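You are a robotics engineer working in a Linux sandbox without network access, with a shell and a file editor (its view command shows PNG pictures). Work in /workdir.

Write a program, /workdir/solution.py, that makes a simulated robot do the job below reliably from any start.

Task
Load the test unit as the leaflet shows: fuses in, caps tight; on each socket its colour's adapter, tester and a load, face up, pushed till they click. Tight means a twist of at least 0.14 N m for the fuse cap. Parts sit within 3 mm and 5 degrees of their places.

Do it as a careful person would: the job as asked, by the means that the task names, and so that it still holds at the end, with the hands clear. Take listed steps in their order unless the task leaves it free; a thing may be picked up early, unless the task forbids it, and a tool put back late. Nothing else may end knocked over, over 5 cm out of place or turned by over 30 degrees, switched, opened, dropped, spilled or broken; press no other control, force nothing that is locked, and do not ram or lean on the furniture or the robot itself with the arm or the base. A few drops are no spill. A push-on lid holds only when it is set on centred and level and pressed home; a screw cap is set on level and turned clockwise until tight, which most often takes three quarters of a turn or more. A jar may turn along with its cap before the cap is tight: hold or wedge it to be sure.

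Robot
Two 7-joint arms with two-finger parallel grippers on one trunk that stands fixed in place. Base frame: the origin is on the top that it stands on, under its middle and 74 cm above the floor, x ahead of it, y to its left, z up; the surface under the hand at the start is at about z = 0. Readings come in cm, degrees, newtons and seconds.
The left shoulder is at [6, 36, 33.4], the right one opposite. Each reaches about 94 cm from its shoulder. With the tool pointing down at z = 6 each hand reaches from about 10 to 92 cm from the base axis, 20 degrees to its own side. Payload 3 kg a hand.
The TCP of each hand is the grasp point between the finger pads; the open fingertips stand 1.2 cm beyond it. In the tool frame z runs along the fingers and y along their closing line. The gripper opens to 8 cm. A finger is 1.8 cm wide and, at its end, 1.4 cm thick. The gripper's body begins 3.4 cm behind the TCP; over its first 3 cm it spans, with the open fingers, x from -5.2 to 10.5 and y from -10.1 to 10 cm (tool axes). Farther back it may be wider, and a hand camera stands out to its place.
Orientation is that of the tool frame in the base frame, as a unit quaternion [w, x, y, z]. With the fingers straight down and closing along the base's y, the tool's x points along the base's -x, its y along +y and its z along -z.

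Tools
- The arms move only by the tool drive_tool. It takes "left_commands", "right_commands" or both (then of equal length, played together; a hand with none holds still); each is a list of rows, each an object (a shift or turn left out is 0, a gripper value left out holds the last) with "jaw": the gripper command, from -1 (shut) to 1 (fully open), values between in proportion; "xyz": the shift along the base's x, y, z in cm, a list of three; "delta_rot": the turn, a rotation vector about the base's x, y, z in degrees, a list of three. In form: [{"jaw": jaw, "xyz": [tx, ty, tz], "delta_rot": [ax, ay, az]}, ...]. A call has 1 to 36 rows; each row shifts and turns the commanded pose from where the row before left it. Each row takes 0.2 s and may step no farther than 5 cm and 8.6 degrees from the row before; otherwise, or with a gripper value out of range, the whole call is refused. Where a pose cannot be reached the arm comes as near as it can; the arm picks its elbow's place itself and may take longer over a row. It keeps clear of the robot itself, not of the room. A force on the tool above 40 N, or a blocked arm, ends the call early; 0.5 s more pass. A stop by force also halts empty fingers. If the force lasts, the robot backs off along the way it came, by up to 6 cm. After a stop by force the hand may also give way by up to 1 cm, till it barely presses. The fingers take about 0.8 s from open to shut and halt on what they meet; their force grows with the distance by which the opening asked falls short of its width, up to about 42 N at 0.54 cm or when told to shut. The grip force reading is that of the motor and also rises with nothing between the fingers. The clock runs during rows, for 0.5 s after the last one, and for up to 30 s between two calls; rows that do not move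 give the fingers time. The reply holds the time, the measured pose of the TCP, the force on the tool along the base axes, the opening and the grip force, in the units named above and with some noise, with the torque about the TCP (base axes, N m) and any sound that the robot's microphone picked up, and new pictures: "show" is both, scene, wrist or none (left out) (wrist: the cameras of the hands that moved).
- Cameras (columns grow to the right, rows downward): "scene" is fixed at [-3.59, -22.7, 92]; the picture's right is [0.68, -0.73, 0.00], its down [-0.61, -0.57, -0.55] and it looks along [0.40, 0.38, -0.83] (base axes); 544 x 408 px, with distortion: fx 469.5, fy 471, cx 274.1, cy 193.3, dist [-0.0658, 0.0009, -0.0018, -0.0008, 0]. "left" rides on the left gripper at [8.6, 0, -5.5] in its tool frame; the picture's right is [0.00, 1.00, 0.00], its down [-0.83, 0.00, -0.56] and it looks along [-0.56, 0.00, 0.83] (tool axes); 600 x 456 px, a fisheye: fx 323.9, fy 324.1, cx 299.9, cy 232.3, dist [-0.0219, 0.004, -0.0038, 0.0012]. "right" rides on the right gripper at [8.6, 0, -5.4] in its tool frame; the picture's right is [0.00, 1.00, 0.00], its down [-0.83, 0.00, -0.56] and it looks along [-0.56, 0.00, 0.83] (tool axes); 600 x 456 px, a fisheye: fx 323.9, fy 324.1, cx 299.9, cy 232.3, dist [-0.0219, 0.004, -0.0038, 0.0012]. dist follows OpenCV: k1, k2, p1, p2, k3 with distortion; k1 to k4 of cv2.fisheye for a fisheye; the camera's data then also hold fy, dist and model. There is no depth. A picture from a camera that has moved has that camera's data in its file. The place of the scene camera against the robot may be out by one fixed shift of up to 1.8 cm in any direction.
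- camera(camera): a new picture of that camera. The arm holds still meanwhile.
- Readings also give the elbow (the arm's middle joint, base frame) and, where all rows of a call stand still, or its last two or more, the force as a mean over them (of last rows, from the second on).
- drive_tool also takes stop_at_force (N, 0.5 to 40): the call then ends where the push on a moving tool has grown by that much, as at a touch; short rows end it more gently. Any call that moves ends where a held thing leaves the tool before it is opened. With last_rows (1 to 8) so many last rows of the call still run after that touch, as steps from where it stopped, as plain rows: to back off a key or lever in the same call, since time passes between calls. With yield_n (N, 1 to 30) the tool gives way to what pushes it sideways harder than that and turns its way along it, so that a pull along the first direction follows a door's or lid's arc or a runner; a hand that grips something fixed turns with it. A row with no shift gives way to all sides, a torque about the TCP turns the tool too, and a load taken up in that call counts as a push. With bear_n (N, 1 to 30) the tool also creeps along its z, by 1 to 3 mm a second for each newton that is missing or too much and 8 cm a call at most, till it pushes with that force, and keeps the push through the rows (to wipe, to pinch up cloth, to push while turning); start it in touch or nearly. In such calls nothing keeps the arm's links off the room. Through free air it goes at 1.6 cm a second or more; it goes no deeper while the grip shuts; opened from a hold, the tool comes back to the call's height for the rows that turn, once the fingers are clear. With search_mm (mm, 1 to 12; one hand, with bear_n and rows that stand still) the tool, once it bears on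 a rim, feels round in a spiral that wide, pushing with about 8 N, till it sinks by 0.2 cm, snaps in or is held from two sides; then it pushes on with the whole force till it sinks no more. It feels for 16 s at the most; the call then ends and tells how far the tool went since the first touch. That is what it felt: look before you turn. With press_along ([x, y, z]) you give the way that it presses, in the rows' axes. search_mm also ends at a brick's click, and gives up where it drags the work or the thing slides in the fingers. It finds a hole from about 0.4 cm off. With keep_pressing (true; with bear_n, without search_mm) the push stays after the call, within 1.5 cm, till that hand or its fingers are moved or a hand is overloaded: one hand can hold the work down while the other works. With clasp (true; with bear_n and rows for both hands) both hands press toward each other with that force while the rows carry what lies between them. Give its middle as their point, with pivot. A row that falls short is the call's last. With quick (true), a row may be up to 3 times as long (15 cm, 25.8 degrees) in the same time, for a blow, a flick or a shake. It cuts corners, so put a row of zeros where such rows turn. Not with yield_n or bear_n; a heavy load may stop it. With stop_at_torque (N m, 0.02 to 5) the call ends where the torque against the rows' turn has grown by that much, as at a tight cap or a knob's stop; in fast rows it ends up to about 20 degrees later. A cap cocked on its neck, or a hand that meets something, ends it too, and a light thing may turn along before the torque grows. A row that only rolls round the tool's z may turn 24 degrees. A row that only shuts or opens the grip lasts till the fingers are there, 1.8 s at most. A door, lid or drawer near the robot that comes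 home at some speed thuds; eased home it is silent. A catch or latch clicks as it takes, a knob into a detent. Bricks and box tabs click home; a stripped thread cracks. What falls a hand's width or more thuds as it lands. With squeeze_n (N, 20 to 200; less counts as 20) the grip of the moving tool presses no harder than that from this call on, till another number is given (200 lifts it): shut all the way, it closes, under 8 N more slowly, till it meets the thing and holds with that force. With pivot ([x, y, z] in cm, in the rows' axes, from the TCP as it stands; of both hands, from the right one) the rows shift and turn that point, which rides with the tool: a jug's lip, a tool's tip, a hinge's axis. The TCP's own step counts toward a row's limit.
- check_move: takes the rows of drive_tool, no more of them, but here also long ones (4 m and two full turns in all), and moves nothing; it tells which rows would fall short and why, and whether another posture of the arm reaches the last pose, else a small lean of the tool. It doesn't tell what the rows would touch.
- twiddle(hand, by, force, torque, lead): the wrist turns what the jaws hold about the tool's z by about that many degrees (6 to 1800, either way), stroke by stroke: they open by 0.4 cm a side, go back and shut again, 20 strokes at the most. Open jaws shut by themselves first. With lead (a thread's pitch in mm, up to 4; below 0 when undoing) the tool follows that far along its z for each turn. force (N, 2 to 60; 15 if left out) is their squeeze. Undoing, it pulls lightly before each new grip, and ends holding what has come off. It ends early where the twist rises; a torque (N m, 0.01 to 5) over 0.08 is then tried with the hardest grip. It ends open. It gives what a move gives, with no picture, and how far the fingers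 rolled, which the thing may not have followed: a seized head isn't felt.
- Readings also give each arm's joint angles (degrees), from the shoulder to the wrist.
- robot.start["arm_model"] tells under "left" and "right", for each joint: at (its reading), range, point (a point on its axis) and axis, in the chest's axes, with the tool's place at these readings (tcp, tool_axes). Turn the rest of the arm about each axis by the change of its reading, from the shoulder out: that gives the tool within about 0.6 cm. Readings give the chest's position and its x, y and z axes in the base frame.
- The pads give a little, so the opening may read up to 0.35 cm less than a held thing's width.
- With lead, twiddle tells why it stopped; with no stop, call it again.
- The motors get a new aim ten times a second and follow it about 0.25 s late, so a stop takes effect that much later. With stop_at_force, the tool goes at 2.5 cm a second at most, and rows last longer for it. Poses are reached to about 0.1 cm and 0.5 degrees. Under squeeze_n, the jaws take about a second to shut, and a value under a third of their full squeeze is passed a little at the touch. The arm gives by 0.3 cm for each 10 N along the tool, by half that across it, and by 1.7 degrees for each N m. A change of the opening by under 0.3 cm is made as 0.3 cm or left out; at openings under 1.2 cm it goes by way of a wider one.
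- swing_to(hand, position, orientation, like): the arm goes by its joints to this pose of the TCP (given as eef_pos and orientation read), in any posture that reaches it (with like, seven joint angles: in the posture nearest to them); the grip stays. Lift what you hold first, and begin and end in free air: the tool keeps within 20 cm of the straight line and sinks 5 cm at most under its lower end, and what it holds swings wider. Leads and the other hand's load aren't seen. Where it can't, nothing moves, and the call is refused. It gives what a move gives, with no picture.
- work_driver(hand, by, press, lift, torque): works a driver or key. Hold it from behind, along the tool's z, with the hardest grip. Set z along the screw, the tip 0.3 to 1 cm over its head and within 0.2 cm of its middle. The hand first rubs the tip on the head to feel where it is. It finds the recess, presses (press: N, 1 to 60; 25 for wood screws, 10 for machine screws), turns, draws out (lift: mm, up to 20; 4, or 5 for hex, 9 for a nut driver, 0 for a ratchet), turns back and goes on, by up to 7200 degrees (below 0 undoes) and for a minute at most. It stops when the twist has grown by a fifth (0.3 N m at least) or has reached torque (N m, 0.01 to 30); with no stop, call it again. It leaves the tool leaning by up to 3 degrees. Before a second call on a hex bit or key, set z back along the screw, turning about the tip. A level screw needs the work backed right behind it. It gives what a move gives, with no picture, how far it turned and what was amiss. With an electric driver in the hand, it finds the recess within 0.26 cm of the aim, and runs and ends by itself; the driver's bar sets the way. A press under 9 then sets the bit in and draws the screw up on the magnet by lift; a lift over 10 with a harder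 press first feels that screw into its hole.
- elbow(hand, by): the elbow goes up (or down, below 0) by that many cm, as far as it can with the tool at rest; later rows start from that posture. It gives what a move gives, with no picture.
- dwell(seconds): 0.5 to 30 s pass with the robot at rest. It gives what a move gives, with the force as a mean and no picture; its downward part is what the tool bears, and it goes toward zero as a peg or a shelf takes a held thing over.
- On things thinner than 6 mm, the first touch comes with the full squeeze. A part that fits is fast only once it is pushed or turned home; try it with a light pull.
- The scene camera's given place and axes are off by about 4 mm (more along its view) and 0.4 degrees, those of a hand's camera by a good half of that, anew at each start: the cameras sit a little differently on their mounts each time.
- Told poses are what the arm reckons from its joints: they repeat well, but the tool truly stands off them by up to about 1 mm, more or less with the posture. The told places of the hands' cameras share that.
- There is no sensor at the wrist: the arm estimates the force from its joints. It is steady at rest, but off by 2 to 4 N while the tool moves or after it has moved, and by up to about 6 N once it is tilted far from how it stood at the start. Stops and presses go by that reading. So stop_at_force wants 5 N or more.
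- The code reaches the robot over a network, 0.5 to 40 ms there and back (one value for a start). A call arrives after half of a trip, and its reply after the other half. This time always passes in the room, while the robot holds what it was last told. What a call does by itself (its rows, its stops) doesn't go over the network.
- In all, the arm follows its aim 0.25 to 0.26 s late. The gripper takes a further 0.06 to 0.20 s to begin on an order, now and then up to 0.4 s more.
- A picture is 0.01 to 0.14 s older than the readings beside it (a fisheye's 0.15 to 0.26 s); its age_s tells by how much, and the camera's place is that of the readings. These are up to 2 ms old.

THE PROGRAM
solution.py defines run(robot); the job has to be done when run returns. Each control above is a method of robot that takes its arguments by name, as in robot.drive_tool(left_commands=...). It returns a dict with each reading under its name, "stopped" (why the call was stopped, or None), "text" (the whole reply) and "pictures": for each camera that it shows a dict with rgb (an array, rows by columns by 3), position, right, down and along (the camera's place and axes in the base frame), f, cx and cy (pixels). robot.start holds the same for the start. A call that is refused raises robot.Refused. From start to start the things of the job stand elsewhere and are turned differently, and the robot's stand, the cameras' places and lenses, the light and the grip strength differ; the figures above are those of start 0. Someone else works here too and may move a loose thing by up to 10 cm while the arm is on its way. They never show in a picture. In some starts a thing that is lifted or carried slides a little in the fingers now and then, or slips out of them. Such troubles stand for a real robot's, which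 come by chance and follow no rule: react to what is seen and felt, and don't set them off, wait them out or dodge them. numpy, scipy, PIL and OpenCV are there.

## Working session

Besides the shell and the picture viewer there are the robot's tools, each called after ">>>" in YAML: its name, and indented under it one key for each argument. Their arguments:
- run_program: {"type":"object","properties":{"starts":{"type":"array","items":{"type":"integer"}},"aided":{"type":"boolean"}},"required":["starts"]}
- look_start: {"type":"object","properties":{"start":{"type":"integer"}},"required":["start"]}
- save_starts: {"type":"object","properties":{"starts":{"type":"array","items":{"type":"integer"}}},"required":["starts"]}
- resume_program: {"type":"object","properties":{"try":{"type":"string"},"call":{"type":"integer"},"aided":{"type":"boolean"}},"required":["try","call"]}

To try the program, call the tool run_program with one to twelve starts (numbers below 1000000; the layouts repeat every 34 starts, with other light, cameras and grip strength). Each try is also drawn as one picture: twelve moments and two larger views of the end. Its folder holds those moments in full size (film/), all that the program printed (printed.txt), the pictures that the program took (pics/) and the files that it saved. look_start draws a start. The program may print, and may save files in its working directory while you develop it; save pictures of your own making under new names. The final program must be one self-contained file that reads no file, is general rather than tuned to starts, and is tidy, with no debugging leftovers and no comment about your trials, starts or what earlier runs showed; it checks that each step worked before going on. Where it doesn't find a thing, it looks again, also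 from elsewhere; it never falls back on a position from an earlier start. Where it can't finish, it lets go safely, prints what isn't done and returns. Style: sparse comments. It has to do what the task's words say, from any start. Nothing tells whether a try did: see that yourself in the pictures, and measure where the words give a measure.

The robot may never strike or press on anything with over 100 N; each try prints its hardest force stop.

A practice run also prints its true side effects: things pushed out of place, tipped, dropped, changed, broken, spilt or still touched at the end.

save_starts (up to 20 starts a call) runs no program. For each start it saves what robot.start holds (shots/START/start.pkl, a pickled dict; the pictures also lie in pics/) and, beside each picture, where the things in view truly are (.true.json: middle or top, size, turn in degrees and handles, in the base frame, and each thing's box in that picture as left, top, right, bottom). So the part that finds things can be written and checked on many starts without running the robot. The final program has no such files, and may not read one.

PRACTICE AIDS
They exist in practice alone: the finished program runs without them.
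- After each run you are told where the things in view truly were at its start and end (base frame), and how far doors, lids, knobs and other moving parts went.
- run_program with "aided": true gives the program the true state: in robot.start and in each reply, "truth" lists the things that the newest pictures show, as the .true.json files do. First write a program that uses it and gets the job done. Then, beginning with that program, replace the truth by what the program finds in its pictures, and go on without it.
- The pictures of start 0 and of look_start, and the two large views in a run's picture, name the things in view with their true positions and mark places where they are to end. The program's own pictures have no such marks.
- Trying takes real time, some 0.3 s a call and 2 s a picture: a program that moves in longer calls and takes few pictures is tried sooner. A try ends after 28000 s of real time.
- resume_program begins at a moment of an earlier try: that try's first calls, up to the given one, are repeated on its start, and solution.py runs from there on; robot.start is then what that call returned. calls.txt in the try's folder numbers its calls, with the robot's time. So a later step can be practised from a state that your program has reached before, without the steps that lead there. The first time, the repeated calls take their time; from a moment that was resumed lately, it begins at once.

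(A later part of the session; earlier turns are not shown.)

```bash
cd /workdir && cat src/n_plan.py
```

```text
# hold: the tool's pose in the part's axes. direct: whether the part can be fitted, or rolled toward face up, so.
Grip = collections.namedtuple("Grip", "cost hold opening direct")
CARRY = 13.0
LOOK_HEIGHT = 3.6
RELAY_COST = 5.0


def tool_at(frame, hold):
    return np.r_[frame(hold[:3]), frame.yaw + hold[3], hold[4:]]


def raised(pose, by):
    return pose + (0, 0, by, 0, 0, 0)


def above(pose, by):
    """A pose on the way down to this one. A hand that leans far comes in along its fingers."""
    axis = Frame.tool(pose).axes[:, 2] if pose[4] > 40 else np.array([0, 0, -1])
    return pose + np.r_[axis * by / axis[2], 0, 0, 0]


def hover(pose):
    """The pose at carrying height from which the hand comes down; it leans back with the tool."""
    low, axis = above(pose, LOOK_HEIGHT), Frame.tool(pose).axes[:, 2]
    return low + np.r_[axis * max(0, CARRY - low[2]) / axis[2], 0, 0, 0]


def descent(pose):
    return [hover(pose), above(pose, LOOK_HEIGHT), pose]


def swing(yaw, pitch):
    """How far a part that is held so is rolled when the hand leans over to its other side."""
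    return yaw * np.sign(pitch) if abs(yaw) == 90 and pitch in (-25, 55) else 0


@functools.cache
def hand_depth(opening, pitch, bank):
    return -Frame.tool((0, 0, 0, 0, pitch, bank))(hand_points(opening))[:, 2].min()


@functools.cache
def grip_options(kind, roll):
    """The ways to take a part from the table, simplest first. Plugs may be taken askew or end to end."""
    (low, high), (_, nose, (x, _, z)) = lying_size(kind, roll), KINDS[kind]
    middle, length, floor = (low[0] + nose) / 2, nose - low[0], low[2] + 0.2
    stances = [(lift, 0, gap, 0) for lift in (0, 0.5, 1.0) for gap in (0.75, 0.4)]
    stances += [(-1.2, 0, 0.6, 0)] if kind == "fuse" else [(0, bank, 0.7, 0) for bank in (-15, 15)]
    if nose:
        turns = [(x + shift, 0, yaw, high[1] + abs(wrap(yaw, 180)) / 45, 0.7 * abs(shift) + abs(wrap(yaw, 180)) / 20)
                 for yaw in (0, -20, 20, 160, 180, 200) for shift in (0, -0.8, 0.7, 1.4)]
        turns += [(middle, 0, yaw + skew, length / 2 + abs(skew) / 50, 1.5 + abs(skew) / 15)
                  for yaw in (-90, 90) for skew in (0, -15, 15)]
        stances += [(lift, 0, *fingers) for lift in (0, 0.5) for fingers in ((0.5, 0.3), (0.5, -0.3), (0.2, 0))]
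    elif roll:
        turns = [(0, y, yaw, high[0], abs(y - 3.4) / 2) for yaw in (-90, 90) for y in (0, 0.6, 1.9, 3.4, 4.0)]
        turns += [(0, high[1] / 2, yaw, high[1] / 2, 2) for yaw in (0, 180)]
        z, floor = 0, low[2] + 0.08
    else:
        turns = [(*shift * turn("z", yaw)[:2, 0], yaw, high[1], abs(yaw) / 300 + 2 * abs(shift))
                 for yaw in range(-180, 180, 15) for shift in (0, -0.5, 0.5)]
    options = []
    for (x, y, yaw, half, cost), pitch, (lift, bank, gap, side) in itertools.product(
            turns, (0, 8, 15, 25, 35, 45, 55, 60, 65, -25 if roll else -15), stances):
        opening = min(8, round(2 * (half + gap), 1))
        height = max(z + lift, floor + hand_depth(opening, pitch, bank))
        if height < (1.05 if nose and abs(abs(yaw) - 90) < 20 else high[2] + 0.65):
            cost += abs(pitch) / (40 if pitch > 0 else 15) + abs(bank) / 10 + 1.5 * abs(lift) + abs(side)
            direct = not bank and lift >= 0 and not (nose and yaw)
            if roll:
                direct = abs(wrap(roll + swing(yaw, pitch))) < abs(roll) and not (bank or side) and (nose or y > 3)
                cost *= 0.5 if direct else 1
            elif nose and abs(abs(yaw) - 90) < 20:  # a high finger would slip off the plug's tip
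                cost += 4 * (height - z)
            options.append(Grip(cost, np.array([x, y + side, height, yaw, pitch, bank], float), opening, bool(direct)))
    return sorted(options, key=lambda grip: grip.cost)


class Planner:
    """Chooses grips, places to put things down and ways for one arm."""

    def __init__(self, arm, room):
        self.arm, self.room, self.avoid = arm, room, []

    def reaches(self, pose):
        way = descent(pose) + [raised(hover(pose), 7)]
        return all(self.arm.reaches(one) and self.arm.foot_gap(one) > -0.3 for one in way)

    def home(self, kind, channel):
        """The frame of a part that is fitted; a cap's before it is screwed down."""
        x, z = {"fuse": (HOLDER_X, 4.2), "cap": (HOLDER_X, 6.3), "adapter": (0, PORT_Z), "tester": (-5.0, PORT_Z),
                "load": (-10.55, PORT_Z)}[kind]
        return self.room.unit @ Frame((x, CHANNEL_Y[channel], z))

    def fits(self, part, grip, home):
        """Whether the part can be brought home in this grip."""
        x, _, z, _, pitch, _ = grip.hold * (bool(part.nose), 1, 1, 1, 1, 1)
        if abs(pitch) > 35 or z > part.grip[2] + 0.55:
            return False
        pose, back = (tool_at(home @ Frame((-by, 0, 0)), (x, 0, z, 0, pitch, 0)) for by in (0, part.nose + 0.7))
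        if not all(self.arm.reaches(one) for one in (pose, back, raised(back, 9))):
            return False
        points = Frame.tool(pose)(hand_points(grip.opening))
        others = [other for other in self.room.fitted.values() if part.nose or other.kind == "cap"]
        return self.room.gaps(points[points[:, 2] > pose[2] + 0.5], others).min() > 0.4

    def grip(self, part, home, limit, without=None):
        """The cheapest grip, or None. It costs more if the part has to be put down and taken anew."""
        best, fits = None, {}
        near = [other for other in self.room.parts
                if other is not without and np.linalg.norm(other.middle - part.middle) < 18]
        for grip in grip_options(part.kind, part.roll):
            if grip.cost >= limit:
                break
            key = grip.hold[0] * part.nose, grip.hold[2], grip.hold[4]
            if grip.direct and key not in fits:
                fits[key] = home is None or part.roll != 0 or self.fits(part, grip, home)
            pose, direct = tool_at(part.frame, grip.hold), grip.direct and fits[key]
            cost = grip.cost + RELAY_COST * (home is not None and not direct)
            if cost >= limit or not self.arm.reaches(pose):
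                continue
            cost += self.risk(pose, grip.opening, near, limit - cost)
            if cost < limit and self.reaches(pose):
                best, limit = grip._replace(cost=cost, direct=direct), cost
        return best

    def risk(self, pose, opening, parts, limit=np.inf):
        points = hand_points(opening)
        cost = sum(8 / (1 + ((wrap(pose - bad) / (1.5, 1.5, 0.4, 15, 4, 7)) ** 2).sum()) for bad in self.avoid)
        cost += 3 * max(0, 1 - self.arm.foot_gap(pose)) ** 2
        rough = cost + risk(self.room.gaps(Frame.tool(pose)(points[::7]), [])) if cost < limit else cost
        if rough >= limit:
            return rough
        gaps = self.room.gaps(Frame.tool(pose)(points), parts)
        gaps[0] = min(gaps[0], self.room.clearance(Frame.tool(hover(pose))(points[::3])).min() - 0.1)
        return cost + risk(gaps)

    def blockers(self, part, home):
        """The loose parts that would be in the way, or shut in, once this one is fitted."""
        if not part.nose:
            return []
        half = part.size[1][1] + 3.2
        lane = home(grid(np.linspace(part.size[0][0] - 4, 0, 12), np.linspace(-half, half, 12), [1 - PORT_Z]))
        return [other for other in self.room.loose
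                if other is not part and other.distance(lane.reshape(-1, 3)).min() < 0]

    def crowding(self, part, home):
        """A list with the loose neighbour, if any, that is better moved away before this part is taken."""
        grip = self.grip(part, home, 60)
        best, limit = [], (grip.cost if grip else 60) - 1.5 * RELAY_COST
        for other in self.room.loose:
            if other is not part and np.linalg.norm(other.middle - part.middle) < 10:
                then = self.grip(part, home, limit, other)
                first = then and self.grip(other, None, limit - then.cost)
                if first:
                    best, limit = [other], first.cost + then.cost
        return best

    def spot(self, part, hold, opening, home):
        """A bare place to put the held part, from where it can be taken well; with no home, one off the lanes."""
        room = self.room
        local = grid(np.arange(-32, 3, 1.5), np.arange(-33, 34, 1.5), [1.2]).reshape(-1, 3)
        places = room.unit(local)
        space = np.min([room.clearance(places)] + [other.distance(places) for other in room.parts], 0)
        space = np.minimum(space, 2 * ndimage.map_coordinates(room.bare, room.cells(places)[:2], order=1) - 2)
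        costs = 20 * np.exp(-space / 2.5) + np.linalg.norm(local[:, :2] - (-12, 0), axis=1) / 8
        costs += 0.2 * (32 - np.linalg.norm(places[:, :2] - self.arm.shoulder[:2], axis=1)).clip(0)
        in_lanes = (local[:, 0] > -22.5) & (abs(local[:, 1]) < 19.5)
        allowed = (space > (2.5 if part.upright else 4)) & ~(in_lanes & (home is None))
        best, limit = None, 25
        for rank, index in enumerate(sorted(np.flatnonzero(allowed), key=lambda index: costs[index])):
            if limit < costs[index] + 2 + rank / 4:
                break
            for yaw in sorted(range(-150, 181, 30), key=abs):
                frame = Frame.flat(*places[index, :2], -part.size[0][2], room.unit.yaw + yaw)
                frame = frame @ Frame(part.centre * (-1, -1, 0))
                pose, cost = tool_at(frame, hold), costs[index] + abs(yaw) / 30
                if cost + 1 < limit and self.reaches(pose):
                    cost += self.risk(pose, opening, room.parts, limit - cost)
                    again = self.grip(Part(part.kind, part.colour, frame, part.roll), home,
                                      min(limit - cost, RELAY_COST))
                    if again:
                        best, limit = frame, cost + again.cost
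        return best

    def route(self, goal, points):
        """The lowest way to a pose over the table on which these points of the hand keep clear."""
        ways = []
        for height in (CARRY, 20, 28, 37):
            ends = [raised(pose, max(0, height - pose[2])) for pose in (self.arm.pose, goal)]
            way = [ends[0], *self.arm.arc(*ends)]
            gaps = [self.room.clearance(Frame.tool(pose)(points)).min() for pose in way]
            ways.append((min(gaps), way + [goal]))
            if min(gaps) > min(2.0, gaps[0] - 0.2, gaps[-1] - 0.2):
                return way + [goal]
        return max(ways, key=lambda way: way[0])[1]
```

```bash
cd /workdir && sed -n 1,290p src/p_job.py
```

```text
# Camera places in the unit's frame, with the hand's yaw and pitch.
SURVEY = [(-5, -30, 32, 30, 20), (-22, -28, 32, 15, 24), (-22, -9, 32, 0, 24), (-5, -14, 27, 65, 12),
          (-5, -6, 32, 0, 20), (-5, 14, 27, -65, 12), (-22, 9, 32, 0, 24), (-22, 28, 32, -15, 24),
          (-5, 30, 32, -30, 20)]
NEAR_SURVEY = [(-26, y, 27, -y, 48) for y in (28, 14, 0, -14, -28)]
LOW_SURVEY = [(x, y, 24, 0, 15) for x in (-18, -3) for y in (-34, -17, 0, 17, 34)]
SURVEY_SHIFTS = ((0, 0, 0), (2, 5, 1), (-3, -5, 1))
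RESTS_ON = {"cap": "fuse", "tester": "adapter", "load": "tester"}
SAG = {"adapter": 0.07, "tester": 0.14, "load": 0.2}
CAP_TRAVEL = 0.47
TRIES = 5
# Where a plug feels for its port, sideways and up from where the port was seen.
PROBES = [(0, 0)] + [(radius * math.sin(math.radians(angle)), radius * math.cos(math.radians(angle)))
                     for radius, first in ((0.14, 0), (0.25, 30), (0.29, 0)) for angle in range(first, 360, 60)]


class Job:
    def __init__(self, robot):
        self.robot, self.arms = robot, [Arm(robot, side) for side in ("left", "right")]
        self.arm = self.room = self.plan = self.held = self.hold = self.source = self.as_taken = None
        self.surveys, self.stale, self.gripping, self.doubted, self.done = 0, False, False, [], set()
        self.fallen = set()

    def check_grip(self):
        if self.held and ("left the tool" in (self.arm.reply["stopped"] or "") or self.arm.read("grip_width") < 0.5):
            lost, self.held, self.stale = self.held, None, True
            self.fallen.add(lost.kind)
            note("LOST", lost, self.room.unit.local(self.arm.frame.origin))  #DBG
            raise Failed(f"the {lost} slipped out")

    def check(self, stopped):
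        """Whether a touch that was asked for ended the move. Any other stop is a failure."""
        self.check_grip()
        if stopped and "asked" not in stopped:
            raise Failed(f"the arm stopped: {stopped[:60]}")
        return bool(stopped)

    def go(self, *poses, **options):
        return self.check(self.arm.move(*poses, **options))

    def travel(self, goal, **options):
        """Goes over all that stands on the table to a pose, and tells whether the arm got there."""
        points = hand_points(8.0 if options.get("opening") == 8 else 5.0)[::2]
        if self.held:
            points = np.vstack([points, Frame.tool(self.hold).local(self.held.points)])
        self.check(self.arm.unwind())
        for _ in range(3):
            way = self.plan.route(goal, points) if self.plan else self.arm.arc(self.arm.pose, goal)
            stopped = self.arm.move(*way, **options)
            self.check(None if stopped == "out of reach" else stopped)
            self.check(self.arm.unwind())
            if not stopped:
                return True
        return False

    def get_above(self, pose, **options):
        """Goes to where the hand comes down from, and tells whether it can go on to the pose."""
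        if self.travel(hover(pose), **options) and self.arm.can_follow(descent(pose)[1:]):
            return True
        note("unreachable", pose)  #DBG
        self.plan.avoid.append(pose)
        return False

    def come_down(self, pose, grasp, force):
        stopped = self.arm.move(pose, stop_at_force=force, rest=1)
        self.check_grip()
        if stopped and np.linalg.norm(self.arm.frame.origin - pose[:3]) > 0.3:
            self.plan.avoid.append(grasp)
            self.stale |= stopped != "out of reach"
            raise Failed("something is in the hand's way")

    def rise(self):
        if self.arm.pose[2] < CARRY - 1:
            self.go(*descent(self.arm.pose)[1::-1])

    def shut(self, squeeze):
        self.gripping = True
        self.check(self.arm.send([{"jaw": -1}], squeeze_n=squeeze))
        return self.arm.read("grip_width")

    def let_go(self, by=1.0):
        self.held, self.gripping = None, False
        self.check(self.arm.send([{"jaw": min(8, self.arm.read("grip_width") + by) / 4 - 1}]))

    def glimpse_unit(self):
        views = [View(picture) for picture in self.robot.start["pictures"].values()]
        for bearing in (40, 15, -10, 60):
            score, unit = max((find_unit([view]) for view in views), key=lambda found: found[0])
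            note("unit", score, unit and unit.origin)  #DBG
            if score > 0.35:
                return unit
            for arm in self.arms:
                arm.stand_by(bearing, 20)
            views = [View(self.robot.camera(camera="scene")["pictures"]["scene"])] + [arm.look() for arm in self.arms]
        raise Failed("the test unit was not found")

    def locate(self):
        """Takes the arm that is nearest to the unit, parks the other and measures the unit and the camera."""
        unit, support = self.glimpse_unit(), 0
        self.arm, idle = sorted(self.arms, key=lambda arm: np.linalg.norm(arm.shoulder - unit.origin))
        idle.stand_by(35)
        self.arm.stand_by()
        while support < 0.5 - 0.03 * self.surveys:
            if self.surveys > len(SURVEY_SHIFTS):
                raise Failed("the test unit could not be measured")
            views = self.look_round(unit, SURVEY)
            unit = find_unit(views)[1] or unit
            found, mount, support = calibrate(views, unit)
            note("cal", found.origin, found.yaw, support)  #DBG
        for view in views:
            view.camera = view.told @ mount
        self.arm.mount, self.room = mount, Room(found, self.arms)
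        self.plan = Planner(self.arm, self.room)
        self.take_stock(views)

    def look_from(self, poses):
        return [self.arm.look() for pose in poses
                if self.arm.reaches(pose) and (not self.room or self.room.is_clear(pose))
                and self.travel(pose, opening=8, rest=1)]

    def look_round(self, unit, places):
        poses, shift = [], SURVEY_SHIFTS[self.surveys % len(SURVEY_SHIFTS)]
        self.surveys += 1
        for *place, yaw, pitch in places:
            angles = unit.yaw + yaw, pitch, 0
            poses.append(np.r_[unit(np.add(place, shift)) - Frame.tool((0, 0, 0, *angles))(CAMERA_IN_TOOL), angles])
        views = self.look_from(poses)
        if len(views) < 3 and places is SURVEY:
            raise Failed("the table could not be looked over")
        return views

    def take_stock(self, views=()):
        """Finds the parts that are not fitted yet; where some are missing or unsure, it looks from more places."""
        room = self.room
        for places in ([] if views else SURVEY, NEAR_SURVEY, LOW_SURVEY):
            views = [*views, *self.look_round(room.unit, places)]
            wanted = collections.Counter(
                (kind, COLOURS[channel] if kind in ("adapter", "tester") else None)
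                for kind in KINDS for channel in range(4) if (kind, channel) not in room.fitted)
            corners = room.unit.origin[:2] + ((-46, -48), (22, 48))
            found = [part for kind, colour in wanted for roll in (ROLLS[kind] if kind in self.fallen else (0,))
                     for part in find_parts(views, kind, colour, roll, *corners)]
            for part in found:  # far off, many a strip looks like a lying fuse
                part.score -= 0.003 * np.linalg.norm(part.middle - room.unit.origin) * (part.roll and not part.nose)
            room.loose = []
            for part in sorted(found, key=self.belief, reverse=True):
                if part.score > 0.52 and wanted[part.kind, part.colour] and room.has_place_for(part):
                    wanted[part.kind, part.colour] -= 1
                    room.loose.append(part.settled(room.unit.yaw))
                    if part.nose and part.kind in self.fallen:
                        part.roll = likelier_roll(views, part)
            room.map_clutter(views)
            self.stale = False
            note("stock", len(room.loose), dict(+wanted), [f"{p} {p.roll} {p.score:.2f}" for p in room.loose if p.roll] or "", [f"{p} {p.score:.2f} {room.unit.local(p.middle).round()[:2]}" for p in sorted(room.loose, key=self.belief)[:1]])  #DBG
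            if not wanted.total() and all(self.belief(part) > 0.58 for part in room.loose):
                return
        self.fallen |= {kind for kind, _ in +wanted}

    def doubts(self, part):
        """How often a part that was thought to lie here could not be seen or reached."""
        return sum(np.linalg.norm(part.middle - place) < 0.7 for place in self.doubted)

    def belief(self, part):
        return part.score - 0.1 * self.doubts(part)

    def doubt(self, part, why):
        self.doubted.append(part.middle)
        self.stale = True
        raise Failed(why)

    def look_closer(self, part):
        x, y, _ = part.middle - self.arm.shoulder
        poses = [np.r_[part.middle, math.degrees(math.atan2(y, x)) + yaw, pitch, 0]
                 for pitch, yaw in ((45, -30), (45, 30), (10, 30), (10, -30))]
        views = self.look_from([raised(hover(pose), 1) for pose in poses])
        if views:
            self.measure(part, views, (0.5, 0.5, 0.1, 4))

    def measure(self, part, views, spread):
        """Corrects the place of a loose part, and tells whether it was seen there."""
        frame, support = fit_flat(part.shape, views, part.frame, spread, (12, 7, 4, 3, 2))
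        note("low", len(views), support, part.frame.local(frame.origin), frame.yaw - part.frame.yaw)  #DBG
        if support > 0.42:
            part.frame = Frame(frame.origin, part.frame.axes) if part.upright else frame
        return support > 0.42

    def reach_for(self, part, home):
        """Brings the open fingers over a loose part and looks at it. Returns the grip, if it lies as thought."""
        grip = self.plan.grip(part, home, 45)
        if not grip:
            self.doubt(part, f"no room to take the {part}")
        pose, roll = tool_at(part.frame, grip.hold), part.roll
        note("pick", part, self.room.unit.local(part.middle)[:2], grip.cost, grip.hold, grip.opening, grip.direct, roll)  #DBG
        if not self.get_above(pose, opening=grip.opening):
            return None
        self.come_down(above(pose, LOOK_HEIGHT), pose, 12)
        views = [self.arm.look()]
        seen = self.measure(part, views, (0.3, 0.3, 0.07, 3))
        if not seen and not self.doubts(part):
            self.doubt(part, f"the {part} is not where it was")
        if part.nose: note("face", shows_face(views, part, 0))  #DBG
        if part.nose and part.kind in self.fallen and not roll % 180:
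            part.roll = likelier_roll(views, part)
        if part.nose and not seen and part.score < 0.7:  # it may lean on something, so it is first laid flat
            grip = grip._replace(direct=False)
        return grip if part.roll == roll else self.rise()

    def pick(self, part, home):
        """Takes a loose part, and tells whether it can be fitted as it is held."""
        if not self.plan.grip(part, home, 10):
            self.look_closer(part)
            x, y, _ = self.room.unit.local(part.middle)
            if part.kind == "fuse" and part.upright and x > -0.5 and abs(y) < 11 and not self.plan.grip(part, home, 18):
                self.rake(x, y)
        for _ in range(10):
            grip = self.reach_for(part, home)
            if grip:
                break
        else:
            self.doubt(part, f"the {part} is out of reach")
        pose = tool_at(part.frame, grip.hold)
        self.go(above(pose, LOOK_HEIGHT - 0.3))
        self.come_down(pose, pose, 9)
        ready = self.take(part, grip.hold, grip.opening) and grip.direct and not part.roll
        self.room.loose.remove(part)
        self.as_taken = self.arm.look() if part.nose and ready and home else None
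        self.rise()
        if part.roll and grip.direct:
            self.roll_over()
        return ready

    def roll_over(self):
        """Reckons the held part as rolled; the hand leans over for that on its way to put it down."""
        part, (*place, yaw, pitch, _) = self.held, self.hold
        by, lean = swing(yaw, pitch), 80 if part.nose else 90  # a plug drops the rest of the way
        part.roll, pitch = wrap(part.roll + by), pitch - lean * np.sign(pitch)
        x, y, z = turn("x", lean * np.sign(by)) @ place
        self.hold = np.array([x, y, max(z, part.size[0][2] + 0.15 + hand_depth(8.0, pitch, 0)), yaw, pitch, 0])

    def rake(self, x, y):
        """Draws a fuse out from between two sockets by its top, with a finger in the gap on each side of one."""
        middle = min(CHANNEL_Y, key=lambda middle: abs(middle - y))
        top, out = (tool_at(self.room.unit, (min(x, 0.7) - by, middle, 5.0, 0, 0, 0)) for by in (0, 3))
        if self.get_above(top, opening=6.1):
            self.come_down(raised(top, 2), top, 9)
            self.come_down(raised(top, 0.3), top, 7)
            self.feel(raised(top, -0.2), 5)
            self.go(raised(out, self.arm.pose[2] - top[2]), step=0.4, bear_n=6)
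        self.stale = True
        self.fallen.add("fuse")
        raise Failed("the fuse had to be drawn out from between the sockets")

    def take(self, part, hold, opening):
        """Shuts the fingers on a part, and tells whether they hold it square across."""
        frame = Frame.flat(*part.frame.origin, self.arm.pose[3]) if part.upright else part.frame
        x, y, z = frame.local(self.arm.frame.origin)
        x -= 0.09 * (part.kind == "fuse" and part.upright)  # it looks nearer than it is
        yaw = 0 if part.upright else 90 * round(hold[3] / 90)
        width, least = self.shut(200 if part.nose else 30), 2 * part.size[1][1 if part.nose else 0]
        note("shut", width, x, z)  #DBG
        if not least - 0.35 < width < opening - 0.2:
            self.stale = True
            self.fallen.add(part.kind)
            self.let_go(opening - width)
            raise Failed(f"the {part} was missed")
        self.held, self.hold = part, np.array([x, y if abs(yaw) == 90 else part.centre[1], z, yaw, hold[4], 0])
        self.source = self.arm.pose, frame, part.roll
        return width < least + 0.25

    def put_down(self, home):
        """Stands the held part on a free place, from where it can be taken for its home, or else where it was."""
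        part, opening = self.held, round(min(8, self.arm.read("grip_width") + 1.2), 1)
        for _ in range(4):
            spot = self.plan.spot(part, self.hold, opening, home)
            pose = spot and tool_at(spot, self.hold)
            if spot and self.get_above(pose, rest=1):
                break
        else:
            pose, spot, part.roll = self.source
            note("put back")  #DBG
            if not self.get_above(pose, rest=1):
                raise Failed(f"no free place for the {part}")
            self.plan.avoid.append(pose)
        note("put", part, self.room.unit.local(spot.origin)[:2], spot.yaw)  #DBG
        self.go(above(pose, LOOK_HEIGHT), raised(pose, 1.2))
        self.go(raised(pose, -0.1), step=0.2, stop_at_force=6)
        self.let_go(1.2)
        part.frame = spot
        self.room.loose.append(part)
        self.rise()
```

```bash
cd /workdir && sed -n 291,560p src/p_job.py; cat devtail.py full.py ed.py lg.py
```

```text
    def has_slid(self, view):
        """Whether the held plug lies elsewhere in the hand's picture than when it was taken."""
        if not self.as_taken:
            return False
        body = view.tool(Frame.tool(self.hold).local(skin(*self.held.size, 0.8)))
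        mask = cv2.fillConvexPoly(np.zeros_like(view.free), cv2.convexHull(np.int32(view.pixel(body))), 1)
        mask = cv2.erode(mask & (view.free == 2), np.ones((7, 7)))[30:-30, 30:-30]
        now, before = (np.dstack([cv2.Sobel(np.log(one.rgb + 25).sum(2), -1, *order) for order in ((1, 0), (0, 1))])
                       for one in (view, self.as_taken))
        now, before = (slope / np.sqrt((slope ** 2).sum(2, keepdims=True) + 1) for slope in (now, before))
        match = cv2.matchTemplate(now, before[30:-30, 30:-30] * mask[..., None], cv2.TM_CCORR)
        shift = np.subtract(np.unravel_index(match.argmax(), match.shape), 30)
        note("hand", shift, match.max() / ((before[30:-30, 30:-30] ** 2).sum(2) * mask).sum())  #DBG
        return np.hypot(*shift) > 3.2

    def sight(self, kind, channel, mark, pitch):
        """Looks down at a point of a channel. Returns the view and the part's home as this view shows it."""
        unit, height = self.room.unit, 12.5 if KINDS[kind].nose else 16
        x, _, z = Frame.tool((0, 0, height, 0, pitch, 0))(CAMERA_IN_TOOL)
        x = min(5.5, mark - x - (z - 5) * math.tan(math.radians(27 - pitch)))
        if not self.travel(tool_at(unit, (x, CHANNEL_Y[channel], height, 0, pitch, 0)), rest=1):
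            raise Failed("the channel is out of reach")
        view, near = self.arm.look(), range(max(0, channel - 1), min(4, channel + 2))
        seen, support = fit_flat(unit_shape(near), [view], unit, (0.15, 0.15, 0.1, 0.3), (8, 4, 3, 2))
        shift = unit.inverse() @ self.plan.home(kind, channel)
        note("sight", support, (unit @ shift).local((seen @ shift).origin), seen.yaw - unit.yaw)  #DBG
        return view, (seen if support > 0.4 else unit) @ shift

    def aim(self, part, channel):
        """Looks at the held part's home from close by. Returns the view and where the part has to go in."""
        below = self.room.fitted.get((RESTS_ON.get(part.kind), channel)) if part.nose else None
        mark = self.room.unit.local(below.middle)[0] if below else 2 if part.nose else 4.2
        view, part.frame = self.sight(part.kind, channel, mark, self.hold[4])
        if below:
            port = Frame((below.size[0][0], 0, 0))
            expected = part.frame @ port.inverse()
            seen, support = fit_flat(below.shape, [view], expected, (0.15, 0.1, 0.04, 1), (8, 4, 3, 2))
            note("below", support, part.frame.local((seen @ port).origin), seen.yaw - part.frame.yaw)  #DBG
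            if support > 0.4:
                return view, seen @ port
        return view, part.frame

    def approach(self, pose):
        self.go(raised(pose, self.arm.pose[2] - pose[2]), raised(pose, 2.5))
        self.come_down(pose, pose, 10)

    def lower_in(self, part, home):
        """Stands the held fuse in its holder or the cap on it, and tells whether it went in."""
        depth, end, rim = (2.3, 0.55, 1.2) if part.kind == "fuse" else (1.8, -0.15, 0.45)
        goal = tool_at(home, self.hold)
        self.approach(raised(goal, depth + 0.6))
        self.go(raised(goal, depth + 0.3), rest=1)
        self.feel(raised(goal, end), 7)
        note("at", part, home.local(self.arm.frame.origin) - self.hold[:3])  #DBG
        if self.arm.frame.origin[2] > goal[2] + rim:
            self.bear(6, (0, 0, -1), search_mm=4)
            note("search", home.local(self.arm.frame.origin) - self.hold[:3], self.arm.reply.get("heard"))  #DBG
        if self.arm.frame.origin[2] > goal[2] + rim:  # a cap that the thread has taken resists a light pull
            self.feel(raised(goal, depth + 0.6), 12)
            note("pull", home.local(self.arm.frame.origin) - self.hold[:3])  #DBG
        return self.arm.frame.origin[2] < goal[2] + depth - 0.6

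    def plug_in(self, part, home):
        """Feels for the port and pushes the held plug home. Where it doesn't click, it is drawn out again."""
        mouth, clicks = home @ Frame((-part.nose, 0, -0.03 if part.kind == "load" else 0.06)), self.arm.clicks

        def at(*place):
            return tool_at(mouth @ Frame(place), self.hold)

        def place():
            return mouth.local(self.arm.frame.origin) - self.hold[:3]

        self.approach(at(-0.6, 0, 0))
        for probe in PROBES:
            self.go(at(-0.3, *probe), rest=1)
            self.feel(at(0.8, *probe), 9)
            note("probe", part, probe, place(), self.arm.reply.get("heard"))  #DBG
            if place()[0] > 0.28:
                break
        else:
            self.go(at(-0.6, 0, 0))
            return False
        for force in (25, 30):
            self.bear(force, home.axes[:, 0])
            note("at", part, place() - (part.nose, 0, 0), self.arm.reply.get("heard"))  #DBG
            if self.arm.clicks > clicks:
                self.straighten(part)
                return True
        self.feel(at(-0.6, *place()[1:]), 12)
        note("pull", place())  #DBG
        return place()[0] > 0.28

    def straighten(self, part):
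        """Plugs have play and stay as they are left, so the held one is brought back into line with the socket."""
        x = part.frame.local(self.arm.frame.origin)[0] - self.hold[0]
        self.go(tool_at(part.frame @ Frame((x, 0, SAG[part.kind])), self.hold), rest=1)

    def feel(self, pose, force):
        """Goes slowly toward a pose until the force is met."""
        self.arm.move(pose, step=0.2, stop_at_force=force)
        self.check_grip()

    def bear(self, force, way, **options):
        self.arm.send([{}] * (1 if options else 8), bear_n=force, press_along=np.array(way).tolist(), **options)
        self.check_grip()

    def bring(self, part, channel):
        """Sets a part in. One that is not held as it has to be is put down and taken anew."""
        home = self.plan.home(part.kind, channel)
        for in_the_way in (self.plan.blockers, self.plan.crowding):
            for other in in_the_way(part, home):
                note("away", other)  #DBG
                self.pick(other, None)
                self.put_down(None)
        for _ in range(6):
            if self.pick(part, home):
                view, port = self.aim(part, channel)
                if not self.has_slid(view) and (self.plug_in if part.nose else self.lower_in)(part, port):
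                    self.room.fitted[part.kind, channel] = part
                    return self.let_go()
                self.rise()
            self.put_down(home)
        raise Failed(f"the {part} does not go in")

    def screw(self, home):
        """Turns the cap clockwise, stroke by stroke, until it holds against several strokes running."""
        middle, twists = tool_at(home, (0, 0, 2.25, 0, 0, 0)), collections.deque([0] * 4, 4)
        self.go(middle)
        for stroke in range(40):
            self.go(middle + (0, 0, 0, 38, 0, 0), spin=20)
            self.shut(40)
            end = middle - (0, 0, 0, 34 - 10 * (stroke % 3), 0, 0)  # the twist varies over the knurls
            self.check(self.arm.send(self.arm.rows([end], spin=13) + [{"delta_rot": [0, 0, -by]} for by in (3, 2, 1)]))
            twist = self.arm.read("moment")[2]
            self.let_go()
            twists.append(twist - self.arm.read("moment")[2])
            trace.append("%.2f" % twists[-1])  #DBG
            if np.mean(twists) > 0.17:
                note("screw", " ".join(trace)); trace.clear()  #DBG
                return self.go(middle, spin=20)
        note("screw", " ".join(trace)); trace.clear()  #DBG
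        raise Failed("the cap does not get tight")

    def inspect(self, part, channel):
        """Whether a part that was set in is seen to be all the way home. If it is gone, it counts as loose again."""
        self.rise()
        mark = self.room.unit.local(self.plan.home(part.kind, channel)(part.centre))[0]
        view, home = self.sight(part.kind, channel, mark, np.clip(self.arm.pose[4], 0, 25))
        if part.kind == "fuse":
            end, panel = (view.sample(view.rgb, view.pixel(home(np.insert(circle(radius), 2, z, 1)))).mean()
                          for radius, z in ((0.25, 3.8), (1.8, 1.65)))
            there = seated = end > 1.3 * panel
            note("seen", end, panel)  #DBG
        else:
            home = home @ Frame((0, 0, 0 if part.nose else -CAP_TRAVEL))
            spread = (0.4, 0.1, 0.05, 1) if part.nose else (0.03, 0.05, 0.4, 1)
            part.frame, support = fit_flat(part.shape, [view], home, spread, (10, 6, 4, 3, 2))
            x, _, z = home.local(part.frame.origin)
            there, seated = support > 0.35, x > -0.48 if part.nose else z < 0.17
            note("seen", support, home.local(part.frame.origin))  #DBG
        if not there:
            del self.room.fitted[part.kind, channel]
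            self.stale = True
            raise Failed(f"the {part} is not in its place")
        return seated

    def take_again(self, part, frame):
        """Brings the open fingers down round a part that is set in."""
        hold, opening = np.array([*part.grip, 0, 0, 0]), 2 * part.size[1][1] + 1.2
        pose = tool_at(frame, hold)
        if not self.get_above(pose, opening=opening):
            raise Failed(f"the {part} is out of reach")
        self.come_down(above(pose, LOOK_HEIGHT), pose, 12)
        self.come_down(pose, pose, 9)
        return hold, opening

    def secure(self, part, channel, in_hand):
        """Screws a cap tight, and makes sure that a part is home."""
        home = part.frame if in_hand else self.plan.home(part.kind, channel)
        if part.kind == "cap":
            if not in_hand:
                self.inspect(part, channel)
                self.take_again(part, home)
            self.screw(home)
        if self.inspect(part, channel):
            return
        if part.nose:
            self.take(part, *self.take_again(part, part.frame))
            self.held = None
            self.bear(28, home.axes[:, 0])
            self.let_go()
        if not self.inspect(part, channel):
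            raise Failed(f"the {part} is not all the way home")

    def choose(self, kind, channels):
        """The part and the channel that are easiest to do next."""
        pairs = [(len(self.plan.blockers(part, self.plan.home(kind, channel))), channel, part)
                 for channel in channels for part in self.room.loose
                 if part.kind == kind and part.colour in (None, COLOURS[channel])]
        if not pairs:
            self.stale = True
            raise Failed(f"no {kind} was found")
        pairs.sort(key=lambda pair: pair[:2])
        for limit in (5, 15, 45):
            best = None
            for blockers, channel, part in pairs:
                grip = self.plan.grip(part, self.plan.home(kind, channel), limit - 3 * blockers)
                if grip:
                    best, limit = (part, channel), grip.cost + 3 * blockers - 0.5
            if best:
                return best
        return pairs[0][2], pairs[0][1]

    def fit_all(self, kind):
        fitted = self.room.fitted
        tries = {channel: 0 for channel in range(4) if kind not in RESTS_ON or (RESTS_ON[kind], channel) in self.done}
        while tries:
            channels = [channel for channel in tries if (kind, channel) in fitted]
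            channels = channels or [channel for channel in tries if tries[channel] == min(tries.values())]
            channel = channels[0]
            try:
                self.recover()
                new = (kind, channel) not in fitted
                if new:
                    part, channel = self.choose(kind, channels)
                    self.bring(part, channel)
                self.secure(fitted[kind, channel], channel, new)
                self.done.add((kind, channel))
                del tries[channel]
            except (Failed, self.robot.Refused) as why:
                print(f"{COLOURS[channel]} channel, {kind}: {why}")
                tries[channel] += 1
                if tries[channel] == TRIES:
                    del tries[channel]

    def recover(self):
        """Gets the hand up and empty, and the list of loose parts up to date."""
        if self.gripping and not self.held:
            self.let_go()
        self.rise()
        if self.held:
            self.put_down(None)
        if self.stale:
            self.take_stock()

    def finish(self):
        """Leaves the hand empty and clear of the work."""
        for _ in range(3 if self.room else 0):
            try:
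                self.stale = False
                self.recover()
                if self.travel(tool_at(self.room.unit, (-5, 0, 30, 0, 0, 0))):
                    return
            except (Failed, self.robot.Refused) as why:
                print("Clearing the hand:", why)


def run(robot):
    job = Job(robot)
    try:
        job.locate()
        for kind in KINDS:
            job.fit_all(kind)
    except (Failed, robot.Refused) as why:
        print("Stopped:", why)
    job.finish()
    left = [f"{kind} of the {COLOURS[channel]} channel" for kind in KINDS for channel in range(4)
            if (kind, channel) not in job.done]
    print("Not done: " + ", ".join(left) if left else "The test unit is loaded.")


import pickle as _pk, time as _tm
np.set_printoptions(precision=2, suppress=True, linewidth=220)
class Recorder:
    def __init__(s, robot):
        s.r = robot; s.start = robot.start; s.Refused = robot.Refused; s.f = open('rec.pkl', 'wb'); s.n = 0; s.last = robot.start; s.t0 = _tm.time()
        s.put('start', {}, robot.start)
    def put(s, name, k, reply):
        d = dict(reply)
        if d.get('pictures'):
            d['pictures'] = {c: dict(p, rgb=cv2.imencode('.png', p['rgb'], [cv2.IMWRITE_PNG_COMPRESSION, 1])[1]) for c, p in d['pictures'].items()}
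        _pk.dump((name, k, d), s.f); s.f.flush()
    def __getattr__(s, name):
        def call(**k):
            s.n += 1
            try: reply = getattr(s.r, name)(**k)
            except s.r.Refused as e:
                s.put(name, k, {'refused': str(e)}); note('REFUSED', name, e); raise
            s.put(name, k, reply)
            if 'time' in reply: s.last = reply
            odd = [l[:220] for l in reply.get('text', '').split('\n') if 'out of reach' in l or (l.startswith('stopped') and 'asked' not in l) or (l.startswith('heard') and 'snap' not in l)]
            if odd and name != 'check_move': note('ODD', odd)
            return reply
        return call

trace=[]; REC=[None]; LOG=open('log.txt','w') if __name__!='built' else None
def _f(a):
    if isinstance(a,(float,np.floating)): return '%.2f'%a
    if isinstance(a,(list,tuple)) and any(isinstance(x,str) for x in a): return ' / '.join(map(str,a))
    if isinstance(a,(np.ndarray,list,tuple)): return '['+' '.join(('%.2f'%x).rstrip('0').rstrip('.') for x in np.ravel(a))+']'
    return str(a)
def note(*a):
    r=REC[0]; LOG.write('%d %.0f '%(r.n,r.last.get('time',0))+' '.join(map(_f,a))+'\n'); LOG.flush()
_print=print
def print(*a):
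    _print(*a); note('PRINT',*a)
_run=run
def run(robot):
    REC[0]=Recorder(robot); t0=_tm.process_time()
    try: main(REC[0])
    except Exception as e:
        import traceback; print('CRASH',repr(e),' < '.join('%s:%d'%(f.name,f.lineno) for f in traceback.extract_tb(e.__traceback__)[::-1]))
    finally: print('end t=%s cpu=%.0f calls=%d'%(REC[0].last.get('time'),_tm.process_time()-t0,REC[0].n))
main=_run
def sub(f,a,b,n=1):
    s=open(f).read(); assert s.count(a)>=1,(f,a); assert n!=1 or s.count(a)==1,(f,a,s.count(a)); open(f,'w').write(s.replace(a,b))
def cut(f,a,b,new):
    s=open(f).read(); i=s.index(a); j=s.index(b,i); open(f,'w').write(s[:i]+new+s[j:])
H='src/a_head.py'; B='src/b_view.py'; C='src/c_shape.py'; D='src/d_parts.py'; E='src/e_room.py'; A='src/m_arm.py'; P='src/n_plan.py'; J='src/p_job.py'
import sys,re
# lg.py run from to [regex]
r=sys.argv[1]; a,b=int(sys.argv[2]),int(sys.argv[3]); pat=sys.argv[4] if len(sys.argv)>4 else '.'
for l in open('/workdir/runs/%s/log.txt'%r):
    n=int(l.split()[0])
    if a<=n<=b and re.search(pat,l): print(l.rstrip()[:230])
```

```bash
cd /workdir && python3 lg.py 043_start70 760 900 | head -90; cat t52.py; cat t53.py
```

```text
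762 1055 sight 0.43 [0.15 0.01 -0] 0.29
762 1055 below 0.90 [-0.16 -0.01 0.03] -0.16
762 1055 hand [0 0] 0.68
766 1061 probe load [0 0] [0.22 0.03 0.02] None
768 1064 probe load [0 0.14] [0.24 0.03 0.12] None
770 1067 probe load [0.12 0.07] [0.25 0.14 0.08] None
772 1070 probe load [0.12 -0.07] [0.2 0.16 -0.1] None
774 1072 probe load [0 -0.14] [0.18 0.04 -0.14] None
776 1075 probe load [-0.12 -0.07] [0.17 -0.07 -0.03] None
778 1078 probe load [-0.12 0.07] [0.19 -0.11 0.07] None
780 1080 probe load [0.12 0.22] [0.2 0.12 0.19] None
782 1083 probe load [0.25 0] [0.2 0.25 -0.05] None
784 1085 probe load [0.12 -0.22] [0.14 0.13 -0.18] None
786 1088 probe load [-0.13 -0.22] [0.12 -0.03 -0.2] None
788 1090 probe load [-0.25 -0] [0.14 -0.24 -0.03] None
790 1093 probe load [-0.13 0.22] [0.13 -0.12 0.18] None
792 1095 probe load [0 0.29] [0.15 -0.05 0.29] None
794 1098 probe load [0.25 0.15] [0.19 0.26 0.11] None
796 1101 probe load [0.25 -0.14] [0.19 0.27 -0.19] None
798 1103 probe load [0 -0.29] [0.15 0.05 -0.33] None
800 1106 probe load [-0.25 -0.15] [0.1 -0.27 -0.15] None
802 1109 probe load [-0.25 0.15] [0.11 -0.27 0.04] None
806 1112 put load [-6.27 -23] 29.96
810 1118 pick load [-8 -24] 1.27 [-2.4 0 0.59 0 15 0] 4.30 True 0
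814 1124 low 1 0.56 [0.14 0.09 0.04] 0.00
814 1124 face 1.43
817 1128 shut 2.74 -2.39 0.60
821 1133 sight 0.53 [0.1 0.02 0.03] 0.16
821 1133 below 0.65 [0.01 -0.14 -0.01] 0.92
821 1133 hand [1 0] 0.65
825 1139 probe load [0 0] [0.14 0.01 -0.05] None
827 1141 probe load [0 0.14] [0.12 -0.01 0.13] None
829 1144 probe load [0.12 0.07] [0.15 0.13 0.07] None
831 1146 probe load [0.12 -0.07] [0.14 0.16 -0.16] None
833 1149 probe load [0 -0.14] [0.1 0.03 -0.21] None
835 1151 probe load [-0.12 -0.07] [0.08 -0.13 -0.11] None
837 1154 probe load [-0.12 0.07] [0.11 -0.15 0.01] None
839 1156 probe load [0.12 0.22] [0.11 0.1 0.18] None
841 1159 probe load [0.25 0] [0.11 0.27 -0.02] None
843 1161 probe load [0.12 -0.22] [0.11 0.1 -0.22] None
845 1164 probe load [-0.13 -0.22] [0.05 -0.15 -0.27] None
847 1166 probe load [-0.25 -0] [0.07 -0.23 -0.04] None
849 1169 probe load [-0.13 0.22] [0.1 -0.13 0.16] None
851 1171 probe load [0 0.29] [0.13 -0 0.28] None
853 1174 probe load [0.25 0.15] [0.15 0.2 0.13] None
855 1176 probe load [0.25 -0.14] [0.1 0.25 -0.16] None
857 1179 probe load [0 -0.29] [0.07 0.06 -0.27] None
859 1181 probe load [-0.25 -0.15] [0.04 -0.2 -0.22] None
861 1184 probe load [-0.25 0.15] [0.05 -0.23 0.12] None
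865 1188 put load [-6.27 -23] 29.96
869 1194 pick load [-8 -24] 1.27 [-2.4 0 0.59 0 15 0] 4.30 True 0
873 1199 low 1 0.56 [0.05 0.16 0.04] -0.03
873 1199 face 1.39
876 1203 shut 2.74 -2.39 0.60
880 1206 sight 0.49 [0.01 -0.03 0.04] -0.17
880 1206 below 0.94 [-0.43 -0.27 -0.02] 1.72
880 1206 hand [1 0] 0.66
884 1212 probe load [0 0] [-0.31 -0.01 -0.05] None
886 1214 probe load [0 0.14] [-0.22 0 0.05] None
888 1216 probe load [0.12 0.07] [-0.25 0.09 0.04] None
890 1219 probe load [0.12 -0.07] [-0.21 0.15 -0.13] None
892 1221 probe load [0 -0.14] [-0.23 -0.06 -0.24] None
894 1223 probe load [-0.12 -0.07] [-0.21 -0.22 -0.17] None
896 1226 probe load [-0.12 0.07] [-0.24 -0.21 -0.06] None
898 1228 probe load [0.12 0.22] [-0.22 0.06 0.18] None
900 1230 probe load [0.25 0] [-0.2 0.2 -0.03] None
from t45 import *
def look(run,calls,target=None,half=7,n=250):
    arms,u,m,_=replay(run,(0,40)); out=[]
    for i,v in views(run,set(calls)).items():
        v.camera=v.told@m
        im=crop(v,u(target),half,n) if target is not None else cv2.resize(cv2.rotate(np.uint8(255*np.clip(v.rgb/230,0,1)**.8)[...,::-1],cv2.ROTATE_180),(n*600//456,n))
        cv2.putText(im,'%s %d'%(run[9:],i),(2,12),0,.45,(255,0,255)); out.append(im)
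    return out
def cams(run,a,b): return [i for i,(n,k,d) in enumerate(raw(run)) if a<=i<=b and n=='camera']
def tr(run,a,b,name,u=None):
    S={}
    for i,(n,k,d) in enumerate(raw(run)):
        if i>b: break
        if i>=a:
            for t in d.get('truth',[]):
                if name in t['name']: S.setdefault((tuple(np.round(t['centre'] if u is None else u.local(t['centre']),1).tolist()),t.get('tilt'),t['yaw']),i)
    return S
if __name__=='__main__':
    for run,a,b in(('041_start26',80,156),('041_start31',69,124)):
        arms,u,m,_=replay(run,(0,40)); print(tr(run,a,b,'cartr',u)); print(tr(run,a,a+30,'fuse cap',u))
    A=look('041_start26',cams('041_start26',76,130)[:2]+cams('041_start26',88,130)[3:6],(-1,-7,1)); B=look('041_start31',cams('041_start31',69,124)[2:5]+cams('041_start31',89,124)[:2],(-2,-5,1))
    cv2.imwrite('v/a.png',np.vstack([np.hstack(A),np.hstack(B)]))
from t52 import *
def restock(run,calls,fitted,fallen=()):
    arms,u,m,W=replay(run,calls); rb=Rb(); rb.start=next(raw(run))[2]
    job=Job(rb); job.arms=arms; job.arm=arms[0]; job.room=Room(u,arms); job.plan=Planner(job.arm,job.room); job.fallen=set(fallen); job.look_round=lambda *a:[]
    for k,c in fitted:
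        job.room.fitted[k,c]=Part(k,COLOURS[c] if k in('adapter','tester') else None,job.plan.home(k,c)@Frame((0,0,-.47*(k=='cap'))))
    import built; built.note=lambda *a:print(*a)
    job.take_stock(W); job.W=W
    return job
def picture(job,k=2):
    room=job.room; h=np.zeros(room.field.shape[:2])
    for l,z in enumerate(room.zs): h[room.field[:,:,l]<0]=z+.7
    im=cv2.applyColorMap(np.uint8(np.clip(h*20,0,255)),cv2.COLORMAP_JET)[::-1,::-1]
    hi=room.low[:2]+np.array(h.shape)*.35-.01; o=ortho(job.W,room.low[:2],hi,1.5,.35)
    im=cv2.resize(cv2.addWeighted(im,.45,o,.55,0),None,fx=k,fy=k)
    for p in room.loose:
        (x0,y0,_),(x1,y1,_)=p.size; Q=p.frame([(x0,y0,0),(x1,y0,0),(x1+p.nose,(y0+y1)/2,0),(x1,y1,0),(x0,y1,0)])[:,:2]
        cv2.polylines(im,[np.int32((hi-Q)[:,::-1]/.35*k)],True,(255,255,255),1)
    return im
if __name__=='__main__':
    ims=[]
    for run,calls,n in(('041_start31',(70,88),2),('041_start26',(88,107),3)):
        job=restock(run,calls,[('fuse',c) for c in range(n)],['fuse'])
        for p in job.room.loose:
            if p.kind=='fuse': print(job.room.unit.local(p.middle),p.roll,p.frame.yaw,job.plan.grip(p,job.plan.home('fuse',3),1e4))
        ims.append(picture(job))
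    cv2.imwrite('v/a.png',np.hstack(ims))
```

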